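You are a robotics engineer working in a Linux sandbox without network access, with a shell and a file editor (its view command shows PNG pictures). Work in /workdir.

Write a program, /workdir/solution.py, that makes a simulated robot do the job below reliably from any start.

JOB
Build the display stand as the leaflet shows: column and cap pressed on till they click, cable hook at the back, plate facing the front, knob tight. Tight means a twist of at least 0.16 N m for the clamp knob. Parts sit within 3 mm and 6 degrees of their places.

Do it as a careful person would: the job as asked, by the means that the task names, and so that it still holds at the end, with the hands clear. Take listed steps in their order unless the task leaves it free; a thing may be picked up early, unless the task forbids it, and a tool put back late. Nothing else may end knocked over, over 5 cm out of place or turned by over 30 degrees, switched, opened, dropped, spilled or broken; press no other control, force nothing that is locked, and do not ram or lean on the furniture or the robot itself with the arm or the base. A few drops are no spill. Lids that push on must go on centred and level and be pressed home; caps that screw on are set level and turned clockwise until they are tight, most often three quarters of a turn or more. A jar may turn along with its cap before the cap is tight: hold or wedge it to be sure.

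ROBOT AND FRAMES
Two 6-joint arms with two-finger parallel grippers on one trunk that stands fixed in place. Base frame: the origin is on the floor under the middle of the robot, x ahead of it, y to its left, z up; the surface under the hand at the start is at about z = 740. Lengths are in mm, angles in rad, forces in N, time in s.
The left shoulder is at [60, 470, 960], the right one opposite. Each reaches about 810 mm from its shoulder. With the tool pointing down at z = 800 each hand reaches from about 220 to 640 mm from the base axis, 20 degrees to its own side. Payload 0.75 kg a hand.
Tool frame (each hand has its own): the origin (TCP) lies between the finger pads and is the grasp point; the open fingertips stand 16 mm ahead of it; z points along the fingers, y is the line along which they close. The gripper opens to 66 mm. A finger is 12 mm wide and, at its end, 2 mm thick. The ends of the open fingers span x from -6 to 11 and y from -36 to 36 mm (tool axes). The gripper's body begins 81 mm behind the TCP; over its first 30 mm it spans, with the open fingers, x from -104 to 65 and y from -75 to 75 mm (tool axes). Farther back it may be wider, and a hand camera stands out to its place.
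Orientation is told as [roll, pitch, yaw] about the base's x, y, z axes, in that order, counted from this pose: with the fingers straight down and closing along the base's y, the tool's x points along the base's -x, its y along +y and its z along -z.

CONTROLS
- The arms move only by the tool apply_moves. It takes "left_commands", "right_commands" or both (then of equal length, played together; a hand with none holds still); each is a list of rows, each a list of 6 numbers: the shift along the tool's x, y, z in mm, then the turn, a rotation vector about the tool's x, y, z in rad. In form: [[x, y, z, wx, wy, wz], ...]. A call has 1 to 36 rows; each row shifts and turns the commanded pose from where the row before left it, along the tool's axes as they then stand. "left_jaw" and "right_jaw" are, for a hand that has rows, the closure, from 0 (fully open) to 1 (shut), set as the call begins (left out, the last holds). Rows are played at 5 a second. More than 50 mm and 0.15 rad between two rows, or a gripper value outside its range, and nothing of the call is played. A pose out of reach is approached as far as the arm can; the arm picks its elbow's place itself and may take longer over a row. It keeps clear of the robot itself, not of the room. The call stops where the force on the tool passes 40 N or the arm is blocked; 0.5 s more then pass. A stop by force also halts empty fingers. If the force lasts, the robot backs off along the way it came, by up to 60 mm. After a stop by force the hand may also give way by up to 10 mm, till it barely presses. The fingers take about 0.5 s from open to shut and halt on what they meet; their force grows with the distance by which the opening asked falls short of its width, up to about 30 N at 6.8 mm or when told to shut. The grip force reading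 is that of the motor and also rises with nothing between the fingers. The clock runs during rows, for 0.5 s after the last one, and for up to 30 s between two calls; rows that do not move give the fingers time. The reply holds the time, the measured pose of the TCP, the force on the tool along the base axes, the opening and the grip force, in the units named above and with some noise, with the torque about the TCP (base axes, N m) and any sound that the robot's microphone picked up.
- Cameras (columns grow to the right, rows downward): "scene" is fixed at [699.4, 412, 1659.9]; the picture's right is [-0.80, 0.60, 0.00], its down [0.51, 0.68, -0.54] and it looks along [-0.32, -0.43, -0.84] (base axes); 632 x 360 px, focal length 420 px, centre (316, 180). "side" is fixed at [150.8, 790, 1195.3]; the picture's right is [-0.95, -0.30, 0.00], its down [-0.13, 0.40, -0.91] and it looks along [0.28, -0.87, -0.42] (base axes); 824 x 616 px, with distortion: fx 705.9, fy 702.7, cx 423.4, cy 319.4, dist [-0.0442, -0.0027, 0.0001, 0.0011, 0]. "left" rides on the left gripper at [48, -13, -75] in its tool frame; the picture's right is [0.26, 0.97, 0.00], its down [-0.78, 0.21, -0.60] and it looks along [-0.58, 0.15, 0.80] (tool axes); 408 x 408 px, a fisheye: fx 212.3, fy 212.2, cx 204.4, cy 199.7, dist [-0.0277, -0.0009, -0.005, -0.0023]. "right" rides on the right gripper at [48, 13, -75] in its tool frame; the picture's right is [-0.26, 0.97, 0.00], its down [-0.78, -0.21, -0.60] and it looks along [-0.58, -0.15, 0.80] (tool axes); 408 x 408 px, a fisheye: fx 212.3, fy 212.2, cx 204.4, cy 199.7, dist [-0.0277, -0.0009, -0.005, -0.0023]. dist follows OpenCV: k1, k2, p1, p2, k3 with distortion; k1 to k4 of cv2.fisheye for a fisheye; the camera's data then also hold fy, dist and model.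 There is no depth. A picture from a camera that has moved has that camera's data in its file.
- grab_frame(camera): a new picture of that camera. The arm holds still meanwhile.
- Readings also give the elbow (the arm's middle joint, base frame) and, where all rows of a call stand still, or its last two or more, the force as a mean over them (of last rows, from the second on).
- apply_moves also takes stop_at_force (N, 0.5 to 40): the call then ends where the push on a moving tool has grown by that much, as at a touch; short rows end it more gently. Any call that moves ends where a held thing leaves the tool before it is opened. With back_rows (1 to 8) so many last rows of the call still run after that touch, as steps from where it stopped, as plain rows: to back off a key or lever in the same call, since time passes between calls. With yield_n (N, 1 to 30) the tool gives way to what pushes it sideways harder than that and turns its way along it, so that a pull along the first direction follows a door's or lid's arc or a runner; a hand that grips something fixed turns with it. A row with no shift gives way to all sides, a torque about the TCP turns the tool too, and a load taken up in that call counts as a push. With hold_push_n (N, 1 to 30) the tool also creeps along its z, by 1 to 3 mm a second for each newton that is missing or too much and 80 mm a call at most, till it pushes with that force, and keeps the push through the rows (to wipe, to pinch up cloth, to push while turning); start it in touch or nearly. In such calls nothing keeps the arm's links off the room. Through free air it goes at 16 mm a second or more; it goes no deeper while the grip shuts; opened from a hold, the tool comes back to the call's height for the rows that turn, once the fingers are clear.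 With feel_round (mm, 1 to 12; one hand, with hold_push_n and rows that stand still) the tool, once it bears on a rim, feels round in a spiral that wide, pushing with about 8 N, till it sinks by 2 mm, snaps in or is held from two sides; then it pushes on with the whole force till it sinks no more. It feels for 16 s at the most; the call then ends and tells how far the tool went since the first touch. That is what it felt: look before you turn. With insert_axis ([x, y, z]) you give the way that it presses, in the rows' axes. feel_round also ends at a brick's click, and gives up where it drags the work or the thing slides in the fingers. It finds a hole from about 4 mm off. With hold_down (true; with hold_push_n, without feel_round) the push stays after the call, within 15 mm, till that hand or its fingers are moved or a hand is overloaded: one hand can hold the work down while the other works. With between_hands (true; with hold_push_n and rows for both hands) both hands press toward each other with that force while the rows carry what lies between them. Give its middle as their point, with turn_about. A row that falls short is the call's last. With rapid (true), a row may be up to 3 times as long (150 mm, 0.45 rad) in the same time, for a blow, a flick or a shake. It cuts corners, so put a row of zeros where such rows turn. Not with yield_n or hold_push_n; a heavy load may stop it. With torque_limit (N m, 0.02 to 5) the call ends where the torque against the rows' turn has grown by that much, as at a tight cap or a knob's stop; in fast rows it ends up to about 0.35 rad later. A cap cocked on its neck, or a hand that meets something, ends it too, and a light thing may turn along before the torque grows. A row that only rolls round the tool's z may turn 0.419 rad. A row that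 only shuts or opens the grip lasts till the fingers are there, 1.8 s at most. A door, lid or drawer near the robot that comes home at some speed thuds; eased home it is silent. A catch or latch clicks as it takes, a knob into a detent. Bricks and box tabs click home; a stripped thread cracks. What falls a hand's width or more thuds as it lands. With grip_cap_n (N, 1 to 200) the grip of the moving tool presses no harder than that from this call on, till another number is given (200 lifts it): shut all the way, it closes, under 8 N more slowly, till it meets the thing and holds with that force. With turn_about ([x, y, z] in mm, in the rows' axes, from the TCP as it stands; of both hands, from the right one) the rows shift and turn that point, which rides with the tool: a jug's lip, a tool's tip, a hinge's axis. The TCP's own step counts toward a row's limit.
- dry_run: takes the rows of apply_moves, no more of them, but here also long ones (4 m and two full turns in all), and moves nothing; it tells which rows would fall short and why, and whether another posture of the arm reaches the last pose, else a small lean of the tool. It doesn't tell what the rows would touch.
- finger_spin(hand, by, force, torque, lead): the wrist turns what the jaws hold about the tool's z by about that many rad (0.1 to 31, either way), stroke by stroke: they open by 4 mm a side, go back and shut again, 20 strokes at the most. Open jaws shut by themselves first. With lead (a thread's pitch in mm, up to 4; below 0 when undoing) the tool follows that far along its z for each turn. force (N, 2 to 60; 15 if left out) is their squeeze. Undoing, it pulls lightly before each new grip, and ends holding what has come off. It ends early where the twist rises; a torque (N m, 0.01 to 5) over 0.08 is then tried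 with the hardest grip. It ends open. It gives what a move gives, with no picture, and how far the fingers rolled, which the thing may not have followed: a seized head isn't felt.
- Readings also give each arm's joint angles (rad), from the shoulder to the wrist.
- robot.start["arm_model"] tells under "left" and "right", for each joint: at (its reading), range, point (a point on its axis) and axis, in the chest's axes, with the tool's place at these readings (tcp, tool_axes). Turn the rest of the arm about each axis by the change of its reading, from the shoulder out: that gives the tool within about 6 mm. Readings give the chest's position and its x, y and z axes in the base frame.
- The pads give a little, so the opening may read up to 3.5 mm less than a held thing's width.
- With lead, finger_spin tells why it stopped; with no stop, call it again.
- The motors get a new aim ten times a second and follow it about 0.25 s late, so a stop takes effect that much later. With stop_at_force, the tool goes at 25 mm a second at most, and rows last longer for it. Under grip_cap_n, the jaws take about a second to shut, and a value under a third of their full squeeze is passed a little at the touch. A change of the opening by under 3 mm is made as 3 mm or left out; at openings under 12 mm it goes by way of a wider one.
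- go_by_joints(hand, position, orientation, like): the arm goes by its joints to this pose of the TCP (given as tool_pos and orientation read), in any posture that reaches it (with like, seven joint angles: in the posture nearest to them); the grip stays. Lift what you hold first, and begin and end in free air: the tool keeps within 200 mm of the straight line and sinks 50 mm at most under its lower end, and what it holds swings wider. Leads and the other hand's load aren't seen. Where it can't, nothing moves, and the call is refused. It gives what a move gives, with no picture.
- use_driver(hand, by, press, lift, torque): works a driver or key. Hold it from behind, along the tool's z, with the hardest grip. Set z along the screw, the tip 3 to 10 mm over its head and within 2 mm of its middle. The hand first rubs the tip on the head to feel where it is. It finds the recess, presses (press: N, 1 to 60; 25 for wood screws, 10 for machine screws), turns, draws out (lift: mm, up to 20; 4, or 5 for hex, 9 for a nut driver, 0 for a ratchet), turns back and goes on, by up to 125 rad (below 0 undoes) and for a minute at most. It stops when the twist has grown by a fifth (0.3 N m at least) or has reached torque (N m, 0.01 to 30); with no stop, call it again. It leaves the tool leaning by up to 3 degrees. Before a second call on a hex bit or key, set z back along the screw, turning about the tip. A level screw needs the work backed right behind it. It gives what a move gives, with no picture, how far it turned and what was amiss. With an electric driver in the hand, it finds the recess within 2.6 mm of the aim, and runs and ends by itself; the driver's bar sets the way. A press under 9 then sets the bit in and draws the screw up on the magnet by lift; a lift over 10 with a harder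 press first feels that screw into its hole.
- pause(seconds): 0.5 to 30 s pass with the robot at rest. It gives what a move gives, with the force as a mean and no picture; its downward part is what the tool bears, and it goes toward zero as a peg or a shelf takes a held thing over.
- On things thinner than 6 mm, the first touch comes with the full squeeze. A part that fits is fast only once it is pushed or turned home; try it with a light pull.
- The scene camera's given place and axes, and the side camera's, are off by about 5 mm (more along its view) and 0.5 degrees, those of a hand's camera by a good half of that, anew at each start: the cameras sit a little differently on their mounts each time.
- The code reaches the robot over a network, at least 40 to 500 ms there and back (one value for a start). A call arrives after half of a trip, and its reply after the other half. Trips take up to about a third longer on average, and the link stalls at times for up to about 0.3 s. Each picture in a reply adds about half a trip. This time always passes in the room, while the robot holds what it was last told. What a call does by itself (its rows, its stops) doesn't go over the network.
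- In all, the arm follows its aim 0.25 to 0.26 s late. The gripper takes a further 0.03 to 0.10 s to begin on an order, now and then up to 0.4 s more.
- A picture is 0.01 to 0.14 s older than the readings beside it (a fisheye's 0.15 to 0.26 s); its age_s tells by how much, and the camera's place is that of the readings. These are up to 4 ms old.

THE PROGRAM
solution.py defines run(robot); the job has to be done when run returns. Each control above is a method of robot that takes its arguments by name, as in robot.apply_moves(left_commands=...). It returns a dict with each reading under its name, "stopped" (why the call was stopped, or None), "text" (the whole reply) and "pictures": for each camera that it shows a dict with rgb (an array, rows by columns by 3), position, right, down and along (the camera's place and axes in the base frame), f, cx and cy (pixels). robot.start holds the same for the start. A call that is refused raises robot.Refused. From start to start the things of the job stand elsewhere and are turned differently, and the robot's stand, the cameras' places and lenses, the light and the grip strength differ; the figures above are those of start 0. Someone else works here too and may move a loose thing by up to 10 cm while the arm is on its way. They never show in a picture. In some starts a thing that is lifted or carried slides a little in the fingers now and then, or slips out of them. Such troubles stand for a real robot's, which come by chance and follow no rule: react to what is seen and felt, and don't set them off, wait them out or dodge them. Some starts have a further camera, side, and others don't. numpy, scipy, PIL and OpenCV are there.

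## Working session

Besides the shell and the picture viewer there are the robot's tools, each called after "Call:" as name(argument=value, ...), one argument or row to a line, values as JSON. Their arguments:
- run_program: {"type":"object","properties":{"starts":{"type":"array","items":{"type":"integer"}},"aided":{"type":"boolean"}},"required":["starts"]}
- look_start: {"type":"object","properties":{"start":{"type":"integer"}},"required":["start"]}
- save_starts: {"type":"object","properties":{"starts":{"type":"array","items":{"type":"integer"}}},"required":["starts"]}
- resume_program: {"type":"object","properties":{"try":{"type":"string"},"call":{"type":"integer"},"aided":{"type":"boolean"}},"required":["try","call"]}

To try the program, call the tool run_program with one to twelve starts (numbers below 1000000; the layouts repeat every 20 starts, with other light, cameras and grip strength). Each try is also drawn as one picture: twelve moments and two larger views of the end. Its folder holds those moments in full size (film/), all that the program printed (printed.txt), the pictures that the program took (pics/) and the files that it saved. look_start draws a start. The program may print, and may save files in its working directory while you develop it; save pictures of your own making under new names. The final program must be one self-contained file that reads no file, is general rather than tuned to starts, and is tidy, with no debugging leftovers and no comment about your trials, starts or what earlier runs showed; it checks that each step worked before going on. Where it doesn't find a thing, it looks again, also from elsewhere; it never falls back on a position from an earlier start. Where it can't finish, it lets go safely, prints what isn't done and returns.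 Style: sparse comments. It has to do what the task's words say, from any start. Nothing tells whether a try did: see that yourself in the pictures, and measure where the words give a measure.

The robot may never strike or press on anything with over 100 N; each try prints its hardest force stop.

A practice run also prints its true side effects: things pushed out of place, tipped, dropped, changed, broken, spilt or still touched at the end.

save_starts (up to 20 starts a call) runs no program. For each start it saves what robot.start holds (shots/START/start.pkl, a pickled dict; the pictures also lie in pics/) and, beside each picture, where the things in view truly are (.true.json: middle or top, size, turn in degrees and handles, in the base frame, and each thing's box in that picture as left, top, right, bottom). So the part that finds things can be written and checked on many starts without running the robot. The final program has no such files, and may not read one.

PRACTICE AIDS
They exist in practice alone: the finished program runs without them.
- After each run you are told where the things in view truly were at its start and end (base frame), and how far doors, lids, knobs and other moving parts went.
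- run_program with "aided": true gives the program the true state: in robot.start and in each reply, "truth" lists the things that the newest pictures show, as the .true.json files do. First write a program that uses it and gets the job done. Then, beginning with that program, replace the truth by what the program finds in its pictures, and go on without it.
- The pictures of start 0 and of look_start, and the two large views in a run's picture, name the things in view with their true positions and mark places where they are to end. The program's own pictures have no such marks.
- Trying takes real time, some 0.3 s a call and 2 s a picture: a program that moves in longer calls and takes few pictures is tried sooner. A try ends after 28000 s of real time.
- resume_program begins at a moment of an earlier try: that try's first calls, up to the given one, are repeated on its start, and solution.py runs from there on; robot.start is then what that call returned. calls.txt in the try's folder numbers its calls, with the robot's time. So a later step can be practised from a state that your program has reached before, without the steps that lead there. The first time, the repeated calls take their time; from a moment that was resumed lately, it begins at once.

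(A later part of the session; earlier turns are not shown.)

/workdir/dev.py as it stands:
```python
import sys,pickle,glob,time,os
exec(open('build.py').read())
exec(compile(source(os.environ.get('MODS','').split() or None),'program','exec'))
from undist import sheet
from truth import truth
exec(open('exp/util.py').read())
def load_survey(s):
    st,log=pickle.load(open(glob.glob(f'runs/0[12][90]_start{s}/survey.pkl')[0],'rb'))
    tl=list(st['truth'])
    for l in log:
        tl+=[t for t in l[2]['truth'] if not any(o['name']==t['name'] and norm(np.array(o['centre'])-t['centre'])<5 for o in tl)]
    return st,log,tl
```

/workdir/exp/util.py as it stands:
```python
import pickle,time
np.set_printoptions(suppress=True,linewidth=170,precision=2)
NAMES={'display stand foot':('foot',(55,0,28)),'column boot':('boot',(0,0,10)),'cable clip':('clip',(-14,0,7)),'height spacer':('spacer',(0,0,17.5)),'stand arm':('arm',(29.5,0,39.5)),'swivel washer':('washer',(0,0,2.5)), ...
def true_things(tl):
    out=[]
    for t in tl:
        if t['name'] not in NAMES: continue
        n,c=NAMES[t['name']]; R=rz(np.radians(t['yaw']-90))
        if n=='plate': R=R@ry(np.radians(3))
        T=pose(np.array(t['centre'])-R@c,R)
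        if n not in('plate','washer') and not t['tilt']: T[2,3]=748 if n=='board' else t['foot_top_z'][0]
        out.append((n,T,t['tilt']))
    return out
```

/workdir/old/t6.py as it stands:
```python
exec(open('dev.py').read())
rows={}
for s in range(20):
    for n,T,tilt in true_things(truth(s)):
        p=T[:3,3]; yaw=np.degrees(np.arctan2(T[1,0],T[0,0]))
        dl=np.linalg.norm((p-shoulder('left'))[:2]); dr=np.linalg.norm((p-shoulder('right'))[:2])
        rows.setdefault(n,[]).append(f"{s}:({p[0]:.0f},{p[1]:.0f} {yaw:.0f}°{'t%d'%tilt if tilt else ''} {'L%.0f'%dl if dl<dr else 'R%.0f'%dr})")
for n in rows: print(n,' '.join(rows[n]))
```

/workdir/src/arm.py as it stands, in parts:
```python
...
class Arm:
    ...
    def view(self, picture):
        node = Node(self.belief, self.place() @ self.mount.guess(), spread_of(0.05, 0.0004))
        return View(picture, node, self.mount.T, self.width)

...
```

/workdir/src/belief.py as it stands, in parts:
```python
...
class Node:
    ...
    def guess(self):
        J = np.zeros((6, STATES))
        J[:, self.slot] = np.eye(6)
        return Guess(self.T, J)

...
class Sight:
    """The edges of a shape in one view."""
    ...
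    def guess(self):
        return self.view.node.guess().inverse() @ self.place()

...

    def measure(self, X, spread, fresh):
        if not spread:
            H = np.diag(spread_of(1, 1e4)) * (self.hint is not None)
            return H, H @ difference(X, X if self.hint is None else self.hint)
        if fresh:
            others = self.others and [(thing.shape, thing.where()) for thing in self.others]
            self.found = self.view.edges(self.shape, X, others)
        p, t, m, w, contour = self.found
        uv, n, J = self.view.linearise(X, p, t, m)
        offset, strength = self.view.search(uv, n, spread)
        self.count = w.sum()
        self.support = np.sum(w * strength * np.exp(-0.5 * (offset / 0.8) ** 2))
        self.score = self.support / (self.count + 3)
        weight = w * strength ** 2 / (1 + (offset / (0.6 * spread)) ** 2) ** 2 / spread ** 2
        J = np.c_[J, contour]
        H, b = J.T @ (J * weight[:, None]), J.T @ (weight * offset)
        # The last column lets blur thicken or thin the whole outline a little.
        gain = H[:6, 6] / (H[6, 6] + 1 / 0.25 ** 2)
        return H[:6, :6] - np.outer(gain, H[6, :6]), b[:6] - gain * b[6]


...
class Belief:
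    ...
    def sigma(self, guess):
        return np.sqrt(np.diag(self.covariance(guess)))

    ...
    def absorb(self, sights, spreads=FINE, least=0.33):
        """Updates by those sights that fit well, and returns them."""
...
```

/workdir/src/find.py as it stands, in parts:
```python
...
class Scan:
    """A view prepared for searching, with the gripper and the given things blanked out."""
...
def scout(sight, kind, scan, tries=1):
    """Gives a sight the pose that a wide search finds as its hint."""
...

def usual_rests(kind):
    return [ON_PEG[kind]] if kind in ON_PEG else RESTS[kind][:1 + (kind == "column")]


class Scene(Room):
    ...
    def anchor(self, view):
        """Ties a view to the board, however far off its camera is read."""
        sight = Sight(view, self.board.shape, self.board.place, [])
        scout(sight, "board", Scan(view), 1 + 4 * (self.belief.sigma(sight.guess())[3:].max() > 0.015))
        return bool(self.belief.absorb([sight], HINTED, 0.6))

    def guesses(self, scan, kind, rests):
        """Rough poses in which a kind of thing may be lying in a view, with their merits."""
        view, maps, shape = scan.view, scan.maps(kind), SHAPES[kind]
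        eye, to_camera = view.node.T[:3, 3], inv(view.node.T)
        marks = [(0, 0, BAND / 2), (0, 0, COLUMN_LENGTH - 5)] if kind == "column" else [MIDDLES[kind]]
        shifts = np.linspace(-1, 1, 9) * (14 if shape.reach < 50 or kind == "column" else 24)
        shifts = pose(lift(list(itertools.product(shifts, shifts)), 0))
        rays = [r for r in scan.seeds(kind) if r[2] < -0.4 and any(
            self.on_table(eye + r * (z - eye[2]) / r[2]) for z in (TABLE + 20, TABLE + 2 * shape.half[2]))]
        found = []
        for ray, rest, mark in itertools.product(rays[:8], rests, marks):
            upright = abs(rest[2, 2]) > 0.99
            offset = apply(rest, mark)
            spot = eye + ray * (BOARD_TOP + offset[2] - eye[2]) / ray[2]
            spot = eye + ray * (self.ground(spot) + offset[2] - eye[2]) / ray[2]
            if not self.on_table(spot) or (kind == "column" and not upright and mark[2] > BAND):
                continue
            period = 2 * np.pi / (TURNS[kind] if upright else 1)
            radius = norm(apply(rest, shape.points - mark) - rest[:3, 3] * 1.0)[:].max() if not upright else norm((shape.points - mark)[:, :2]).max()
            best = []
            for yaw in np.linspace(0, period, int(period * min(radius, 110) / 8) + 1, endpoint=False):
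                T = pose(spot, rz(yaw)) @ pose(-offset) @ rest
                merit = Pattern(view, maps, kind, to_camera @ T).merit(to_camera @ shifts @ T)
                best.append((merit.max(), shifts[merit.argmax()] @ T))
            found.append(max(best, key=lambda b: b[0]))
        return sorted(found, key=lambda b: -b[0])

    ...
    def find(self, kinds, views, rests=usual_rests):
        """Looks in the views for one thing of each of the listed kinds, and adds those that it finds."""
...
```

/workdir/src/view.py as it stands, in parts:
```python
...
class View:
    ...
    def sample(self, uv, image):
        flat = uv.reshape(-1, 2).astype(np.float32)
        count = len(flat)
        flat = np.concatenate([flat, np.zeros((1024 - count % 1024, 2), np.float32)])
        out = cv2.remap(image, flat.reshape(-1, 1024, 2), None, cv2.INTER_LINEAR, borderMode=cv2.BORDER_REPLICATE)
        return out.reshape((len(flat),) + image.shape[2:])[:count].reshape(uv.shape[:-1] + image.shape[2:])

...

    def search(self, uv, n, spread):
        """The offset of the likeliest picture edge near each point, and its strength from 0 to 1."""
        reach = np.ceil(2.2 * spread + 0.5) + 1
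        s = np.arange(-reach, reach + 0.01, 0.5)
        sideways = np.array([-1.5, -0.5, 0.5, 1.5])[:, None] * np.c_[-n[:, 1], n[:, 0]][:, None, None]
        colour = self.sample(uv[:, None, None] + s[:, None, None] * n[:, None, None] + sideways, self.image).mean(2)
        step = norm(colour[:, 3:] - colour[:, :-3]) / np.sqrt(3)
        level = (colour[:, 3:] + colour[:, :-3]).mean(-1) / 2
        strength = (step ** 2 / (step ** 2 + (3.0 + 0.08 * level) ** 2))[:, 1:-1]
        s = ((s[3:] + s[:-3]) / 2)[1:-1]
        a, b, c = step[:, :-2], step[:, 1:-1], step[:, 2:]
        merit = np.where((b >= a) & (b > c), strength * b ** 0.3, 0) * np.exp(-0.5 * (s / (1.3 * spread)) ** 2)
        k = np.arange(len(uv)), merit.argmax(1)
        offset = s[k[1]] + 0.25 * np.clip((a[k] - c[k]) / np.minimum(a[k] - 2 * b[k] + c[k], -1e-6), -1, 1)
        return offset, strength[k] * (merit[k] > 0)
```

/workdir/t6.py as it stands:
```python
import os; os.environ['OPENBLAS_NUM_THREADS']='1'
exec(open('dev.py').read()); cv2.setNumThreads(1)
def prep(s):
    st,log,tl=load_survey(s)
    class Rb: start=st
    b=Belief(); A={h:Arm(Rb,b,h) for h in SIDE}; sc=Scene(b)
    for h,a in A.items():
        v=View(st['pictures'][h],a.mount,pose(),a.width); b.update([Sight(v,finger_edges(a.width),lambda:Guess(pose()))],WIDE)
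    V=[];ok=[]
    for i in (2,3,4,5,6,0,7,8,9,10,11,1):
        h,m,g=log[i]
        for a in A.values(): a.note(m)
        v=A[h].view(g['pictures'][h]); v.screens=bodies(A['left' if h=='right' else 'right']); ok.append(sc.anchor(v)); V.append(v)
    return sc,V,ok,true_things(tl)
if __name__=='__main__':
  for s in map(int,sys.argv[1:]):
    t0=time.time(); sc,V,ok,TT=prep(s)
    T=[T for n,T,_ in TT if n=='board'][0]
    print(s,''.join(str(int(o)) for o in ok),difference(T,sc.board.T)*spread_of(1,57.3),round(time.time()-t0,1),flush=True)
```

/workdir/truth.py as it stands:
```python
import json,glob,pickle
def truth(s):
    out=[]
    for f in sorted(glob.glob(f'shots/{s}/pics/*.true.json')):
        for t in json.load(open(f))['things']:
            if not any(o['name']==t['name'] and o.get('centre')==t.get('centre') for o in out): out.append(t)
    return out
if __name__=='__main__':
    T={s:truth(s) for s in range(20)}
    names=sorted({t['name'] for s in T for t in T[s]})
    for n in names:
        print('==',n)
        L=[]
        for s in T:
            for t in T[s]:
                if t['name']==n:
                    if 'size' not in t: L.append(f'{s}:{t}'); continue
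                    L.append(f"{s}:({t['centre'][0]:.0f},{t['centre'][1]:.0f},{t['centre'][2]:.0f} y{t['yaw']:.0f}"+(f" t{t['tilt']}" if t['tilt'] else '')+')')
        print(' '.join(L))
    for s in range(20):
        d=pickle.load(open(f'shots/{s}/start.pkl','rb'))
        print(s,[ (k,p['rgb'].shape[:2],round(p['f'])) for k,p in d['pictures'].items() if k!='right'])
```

View /workdir/pics/a.png

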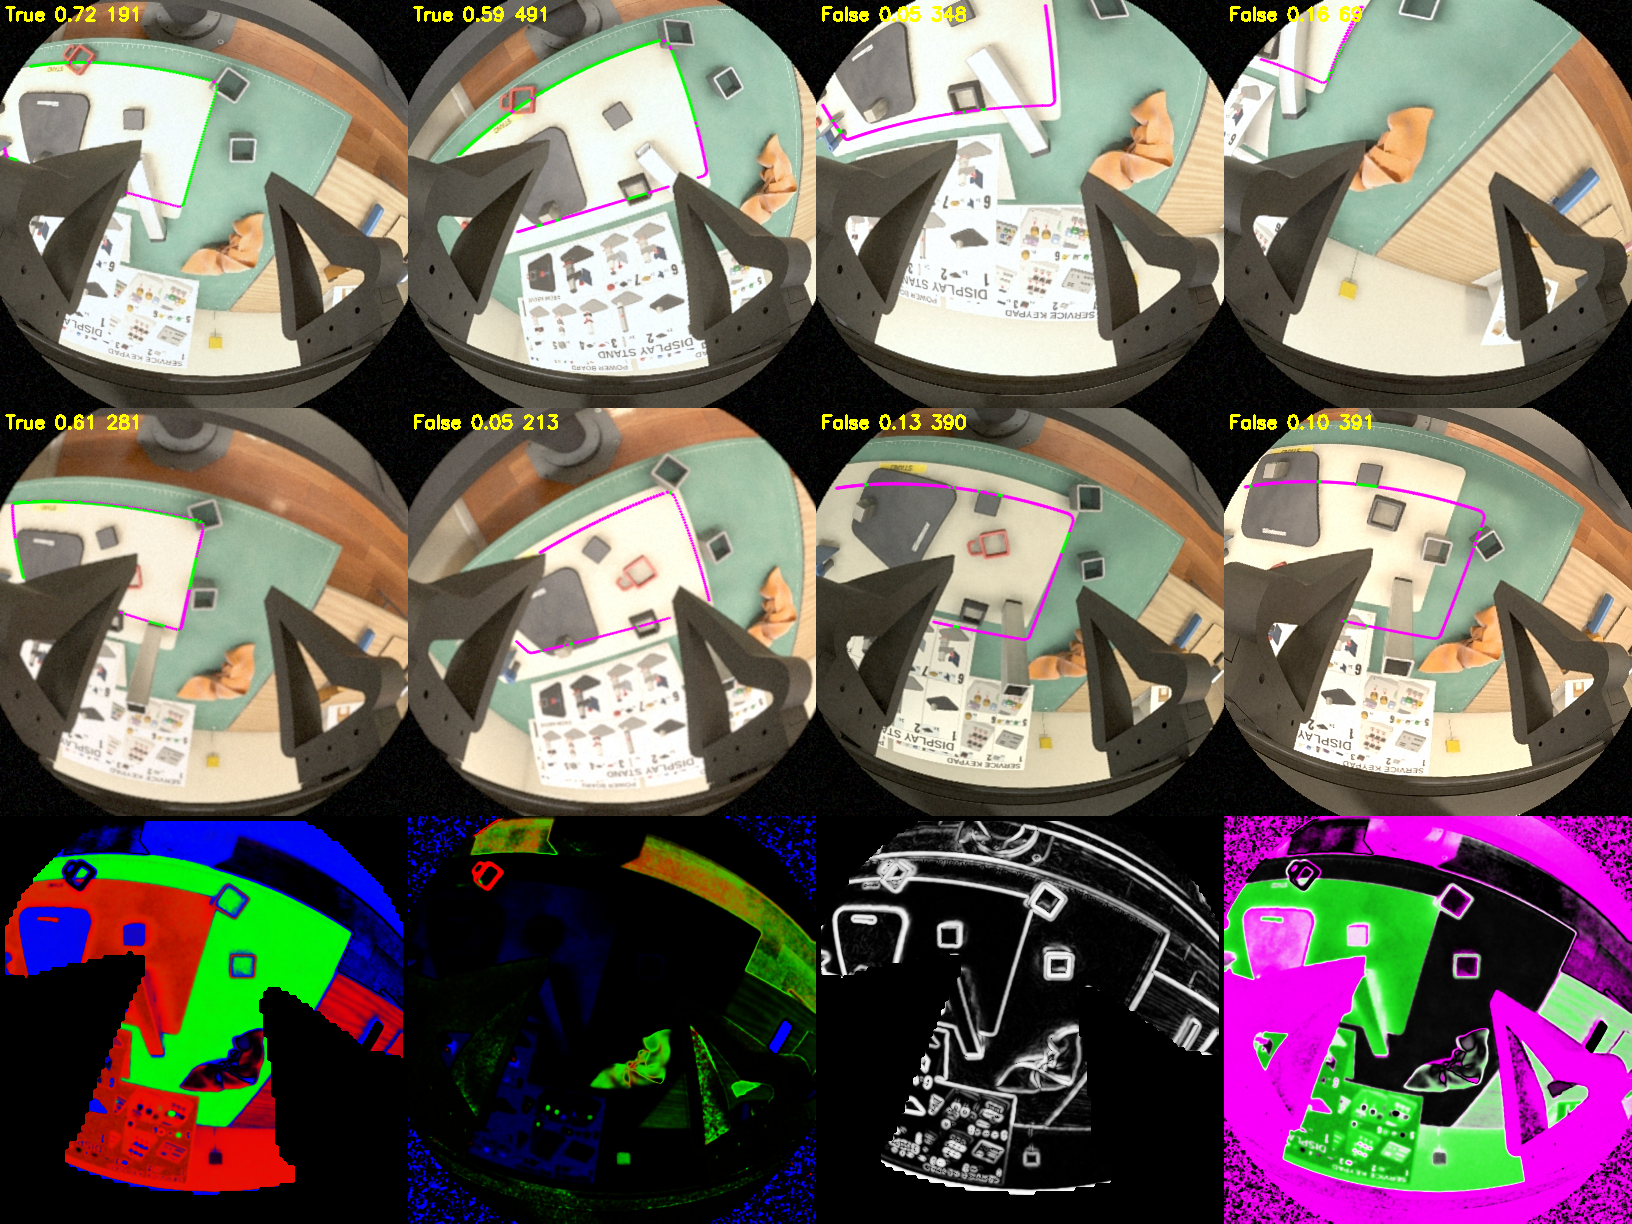

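```bash
cd /workdir && python3 - <<'EOF'
s=open('src/belief.py').read()
s=s.replace("offset, strength = self.view.search(uv, n, spread)","offset, strength = self.search(uv, n, spread)")
s=s.replace('''    def measure(self, X, spread, fresh):
        if not spread:''','''    def search(self, uv, n, spread):
        return self.view.search(uv, n, spread)

    def measure(self, X, spread, fresh):
        if not spread:''')
open('src/belief.py','w').write(s)
s=open('src/find.py').read()
s=s.replace('''def usual_rests''','''class Border(Sight):
    """A sight of the board that, while it seeks far and wide, heeds only steps from cream to green."""

    def __init__(self, scan, board):
        super().__init__(scan.view, board.shape, board.place, [])
        self.contrast = (scan.tints["green"] - scan.tints["light"]).astype(np.float32)

    def search(self, uv, n, spread):
        if spread < 3:
            return super().search(uv, n, spread)
        s = np.arange(-2.5 * spread - 2, 2.5 * spread + 2.1)
        side = self.view.sample(uv[:, None] + s[:, None] * n[:, None], self.contrast)
        step, s = ((side[:, 4:] - side[:, :-4]).clip(0, 2) / 2) ** 2, s[2:-2]
        k = (step * np.exp(-0.5 * (s / (1.5 * spread)) ** 2)).argmax(1)
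        return s[k], step[np.arange(len(k)), k]


def usual_rests''')
i=s.index('        sight = Sight(view, self.board.shape'); j=s.index('    def guesses')
s=s[:i]+'''        scan = Scan(view)
        sight = Border(scan, self.board)
        spreads = (20, 18, 16, 12, 10, 8, 6, 4, 3, 2, 1.5, 1, 1)
        if self.belief.sigma(sight.guess())[:3].max() > 25:
            scout(sight, "board", scan, 3)
            spreads = (0, 0) + spreads
        return bool(self.belief.absorb([sight], spreads, 0.6))

'''+s[j:]
open('src/find.py','w').write(s)
EOF
sed -i 's/for i in (2,3,4,5,6,0,7,8,9,10,11,1):/for i in (3,2,4,5,6,0,8,7,9,10,11,1):/' t6.py
python3 t6.py 20 21 22 23 24 25 26 27 28 29 > /tmp/a.txt & python3 t6.py 30 31 32 33 34 35 36 37 38 39; wait; cat /tmp/a.txt
```

```text
30 111111111111 [-0.31 -1.    0.01  0.   -0.    0.03] 2.8
31 111111111111 [-0.08  4.25  0.   -0.02 -0.01  0.05] 3.0
32 111111111111 [ 1.3   5.1  -0.    0.    0.01 -0.77] 2.8
33 111111111111 [-6.95 -1.99  0.01  0.    0.01 -0.06] 2.8
34 111111111111 [ 3.14 -0.34 -0.02 -0.01  0.    0.15] 2.8
35 111111111111 [-3.18 -3.11 -0.01 -0.01 -0.    0.47] 3.2
36 111011111111 [ 6.81  0.57  0.   -0.    0.    0.09] 3.0
37 111111111111 [-1.09  0.34 -0.01 -0.02 -0.01 -0.06] 3.0
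38 111111111111 [ 0.39 -1.81  0.   -0.01  0.    0.45] 3.2
39 111011111111 [ 1.14  2.95 -0.   -0.01  0.01 -0.09] 3.2
20 111111111111 [ 2.72  3.   -0.01 -0.01 -0.   -0.42] 3.1
21 111111111111 [ 4.72  0.61 -0.01 -0.   -0.   -0.01] 3.3
22 111111111111 [ 6.03  2.9  -0.   -0.    0.   -0.38] 3.0
23 111111111111 [-1.48 -2.41 -0.01  0.    0.    0.42] 2.9
24 111111111111 [ 3.86 -0.98 -0.01 -0.   -0.    0.11] 3.0
25 111111111111 [ 0.8  -0.65 -0.    0.    0.    0.07] 3.0
26 111111111111 [-1.1  -1.24 -0.02 -0.01  0.01  0.69] 3.3
27 111111111111 [-2.44 -5.7  -0.03  0.    0.    1.01] 3.5
28 111111111111 [-0.92  0.04 -0.   -0.    0.01  0.03] 3.7
29 111111111111 [ 7.87 -0.7  -0.05  0.01  0.01  0.28] 3.5
```

```bash
cd /workdir && ls && wc -l src/* exp/* && cat build.py dev.py && cat src/head.py src/geo.py
```

```text
D.json
build.py
colours.pkl
dev.py
exp
old
pics
runs
sets2.pkl
shots
show.py
solution.py
src
start0
t1.py
t2.py
t3.py
t4.py
t5.py
t6.py
t7.py
truth.py
undist.py
   152 src/arm.py
   205 src/belief.py
   243 src/find.py
   151 src/geo.py
    18 src/head.py
    91 src/kin.py
   113 src/parts.py
    68 src/plan.py
   122 src/room.py
   179 src/shape.py
   104 src/view.py
    54 exp/aid.py
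    25 exp/base.py
    23 exp/ck.py
    31 exp/e1.py
    20 exp/e10.py
     9 exp/e11.py
    17 exp/e12.py
     9 exp/e13.py
    29 exp/e14.py
    13 exp/e15.py
    24 exp/e2.py
    28 exp/e3.py
    19 exp/e4.py
    15 exp/e5.py
    22 exp/e6.py
    26 exp/e7.py
    55 exp/e8.py
    75 exp/e9.py
    48 exp/j.py
    10 exp/plot.py
    88 exp/pmodels.py
    13 exp/util.py
  2099 total
import os,sys
ORDER='head geo shape parts view belief arm room find plan job'.split()
def source(mods=None):
    return ''.join(open(f'/workdir/src/{m}.py').read() for m in (mods or ORDER) if os.path.exists(f'/workdir/src/{m}.py'))
if __name__=='__main__' and sys.argv[0].endswith('build.py'):
    s=source()+''.join('\n\n'+open(f'/workdir/exp/{e}.py').read() for e in sys.argv[1:])
    compile(s,'solution.py','exec'); open('/workdir/solution.py','w').write(s.rstrip()+'\n')
import sys,pickle,glob,time,os
exec(open('build.py').read())
exec(compile(source(os.environ.get('MODS','').split() or None),'program','exec'))
from undist import sheet
from truth import truth
exec(open('exp/util.py').read())
def load_survey(s):
    st,log=pickle.load(open(glob.glob(f'runs/0[12][90]_start{s}/survey.pkl')[0],'rb'))
    tl=list(st['truth'])
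    for l in log:
        tl+=[t for t in l[2]['truth'] if not any(o['name']==t['name'] and norm(np.array(o['centre'])-t['centre'])<5 for o in tl)]
    return st,log,tl
"""Builds the display stand with two arms, guided by the cameras on their hands."""
import itertools

import cv2
import numpy as np
from scipy import ndimage
from scipy.spatial import ConvexHull
from scipy.spatial.transform import Rotation

TABLE, BOARD_TOP = 740.0, 748.0
UP = np.array([0.0, 0.0, 1.0])
DOWN = np.diag([-1.0, 1.0, -1.0])


class Trouble(Exception):
    """A step did not work out as planned."""


# Geometry

def unit(v):
    v = np.asarray(v, float)
    return v / (np.linalg.norm(v, axis=-1, keepdims=True) + 1e-12)


def norm(v):
    return np.linalg.norm(v, axis=-1)


def dot(a, b):
    return np.einsum("...i,...i->...", a, b)


def wrap(a, period=2 * np.pi):
    return (a + period / 2) % period - period / 2


def about(axis, angle):
    i, j = (axis + 1) % 3, (axis + 2) % 3
    R = np.zeros(np.shape(angle) + (3, 3))
    R[..., axis, axis] = 1
    R[..., i, i] = R[..., j, j] = np.cos(angle)
    R[..., j, i], R[..., i, j] = np.sin(angle), -np.sin(angle)
    return R


def rx(angle):
    return about(0, angle)


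def ry(angle):
    return about(1, angle)


def rz(angle):
    return about(2, angle)


def rotvec(w):
    return Rotation.from_rotvec(np.array(w, float)).as_matrix()


def pose(p=(0, 0, 0), R=np.eye(3)):
    T = np.zeros(np.broadcast_shapes(np.shape(p)[:-1], R.shape[:-2]) + (4, 4))
    T[..., :3, :3], T[..., :3, 3], T[..., 3, 3] = R, p, 1
    return T


def inv(T):
    R = np.swapaxes(T[..., :3, :3], -1, -2)
    return pose(-(R @ T[..., :3, 3:])[..., 0], R)


def apply(T, P):
    shift = T[..., :3, 3] if np.ndim(P) == 1 else T[..., None, :3, 3]
    return np.asarray(P, float) @ np.swapaxes(T[..., :3, :3], -1, -2) + shift


def difference(A, B):
    D = inv(A) @ B
    return np.concatenate([D[..., :3, 3], Rotation.from_matrix(D[..., :3, :3]).as_rotvec()], -1)


def moved(T, d):
    return T @ pose(d[..., :3], rotvec(d[..., 3:]))


def raised(T, height):
    return pose(np.multiply.outer(height, UP)) @ T


def backed(T, distance):
    return T @ pose(np.multiply.outer(distance, -UP))


def adjoint(T):
    R = T[:3, :3]
    return np.block([[R, np.cross(T[:3, 3], R.T).T], [np.zeros((3, 3)), R]])


def heading(T):
    return np.arctan2(T[..., 1, 0], T[..., 0, 0])


def lean(T):
    return np.arccos(np.clip(T[..., 2, 2], -1, 1))


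def aim(p, yaw=0.0, tilt=0.0):
    """A tool pose whose fingers point down, and by the tilt toward the yaw."""
    return pose(p, rz(yaw) @ ry(-np.asarray(tilt)) @ DOWN)


def line(A, B, step=8.0, turn=0.06):
    d = difference(A, B)
    count = int(max(norm(d[:3]) / step, norm(d[3:]) / turn)) + 1
    return moved(A, np.linspace(0, 1, count + 1)[1:, None] * d)


# Arm kinematics

UPPER, FORE, HAND, ELBOW_OFFSET = 305.9, 300.0, 199.7, 0.197
WRIST_TO_TOOL = np.array([[0.0, 0, 1], [0, 1, 0], [-1, 0, 0]])
SIDE = {"left": -1.0, "right": 1.0}
LOWEST = np.array([-2.9, -1.7, ELBOW_OFFSET + 0.3, -2.9, -1.7, -2.93])
HIGHEST = np.array([2.9, 1.17, 2.85, 2.9, 2.1, 2.93])


def shoulder(hand):
    return np.array([60.0, -470.0 * SIDE[hand], 960.0])


def links(hand, q):
    """The poses of the forearm, at the elbow, and of the tool."""
    s = SIDE[hand]
    plane = rz(s * q[..., 0])
    elbow = shoulder(hand) + (plane @ ry(q[..., 1] + ELBOW_OFFSET))[..., 2] * UPPER
    fore = plane @ ry(q[..., 1] + q[..., 2] - np.pi / 2)
    R = fore @ rx(s * q[..., 3]) @ ry(q[..., 4]) @ rx(s * q[..., 5]) @ WRIST_TO_TOOL
    return pose(elbow, fore), pose(elbow + fore[..., 0] * FORE + R[..., 2] * HAND, R)


def forward(hand, q):
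    return links(hand, q)[1]


def inverse(hand, T, near=None):
    """Joint angles for tool poses; out of reach, the elbow comes out straight."""
    s = SIDE[hand]
    w = T[..., :3, 3] - T[..., :3, 2] * HAND - shoulder(hand)
    d = norm(w).clip(20, UPPER + FORE - 1e-6)
    azimuth = np.arctan2(w[..., 1], w[..., 0])
    bend = np.pi - np.arccos((UPPER ** 2 + FORE ** 2 - d * d) / (2 * UPPER * FORE))
    rise = np.arcsin(unit(w)[..., 2]) + np.arccos((UPPER ** 2 + d * d - FORE ** 2) / (2 * UPPER * d))
    M = np.swapaxes(rz(azimuth) @ ry(bend - rise), -1, -2) @ T[..., :3, :3] @ WRIST_TO_TOOL.T
    q = np.stack([s * azimuth, np.pi / 2 - ELBOW_OFFSET - rise, bend + ELBOW_OFFSET,
                  s * np.arctan2(M[..., 1, 0], -M[..., 2, 0]), np.arccos(np.clip(M[..., 0, 0], -1, 1)),
                  s * np.arctan2(M[..., 0, 1], M[..., 0, 2])], -1)
    flip = np.abs(q[..., 3]) > 2.2 if near is None else np.abs(q[..., 3] - near[..., 3]) > np.pi / 2
    return np.where(flip[..., None], wrap(q * [1, 1, 1, 1, -1, 1] + [0, 0, 0, np.pi, 0, np.pi]), q)


def strain(q):
    """A cost that grows toward a stretched arm or a straight wrist, and is infinite beyond the joints' range."""
    cost = 8 * np.clip(0.8 - q[..., 2], 0, None) ** 2 + 25 * np.clip(0.45 - np.abs(q[..., 4]), 0, None) ** 2
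    cost = cost + 0.03 * (q[..., 3] ** 2 + q[..., 5] ** 2) + 0.3 * (q[..., 4] < 0)
    return np.where(((q > LOWEST) & (q < HIGHEST)).all(-1), cost, np.inf)
```

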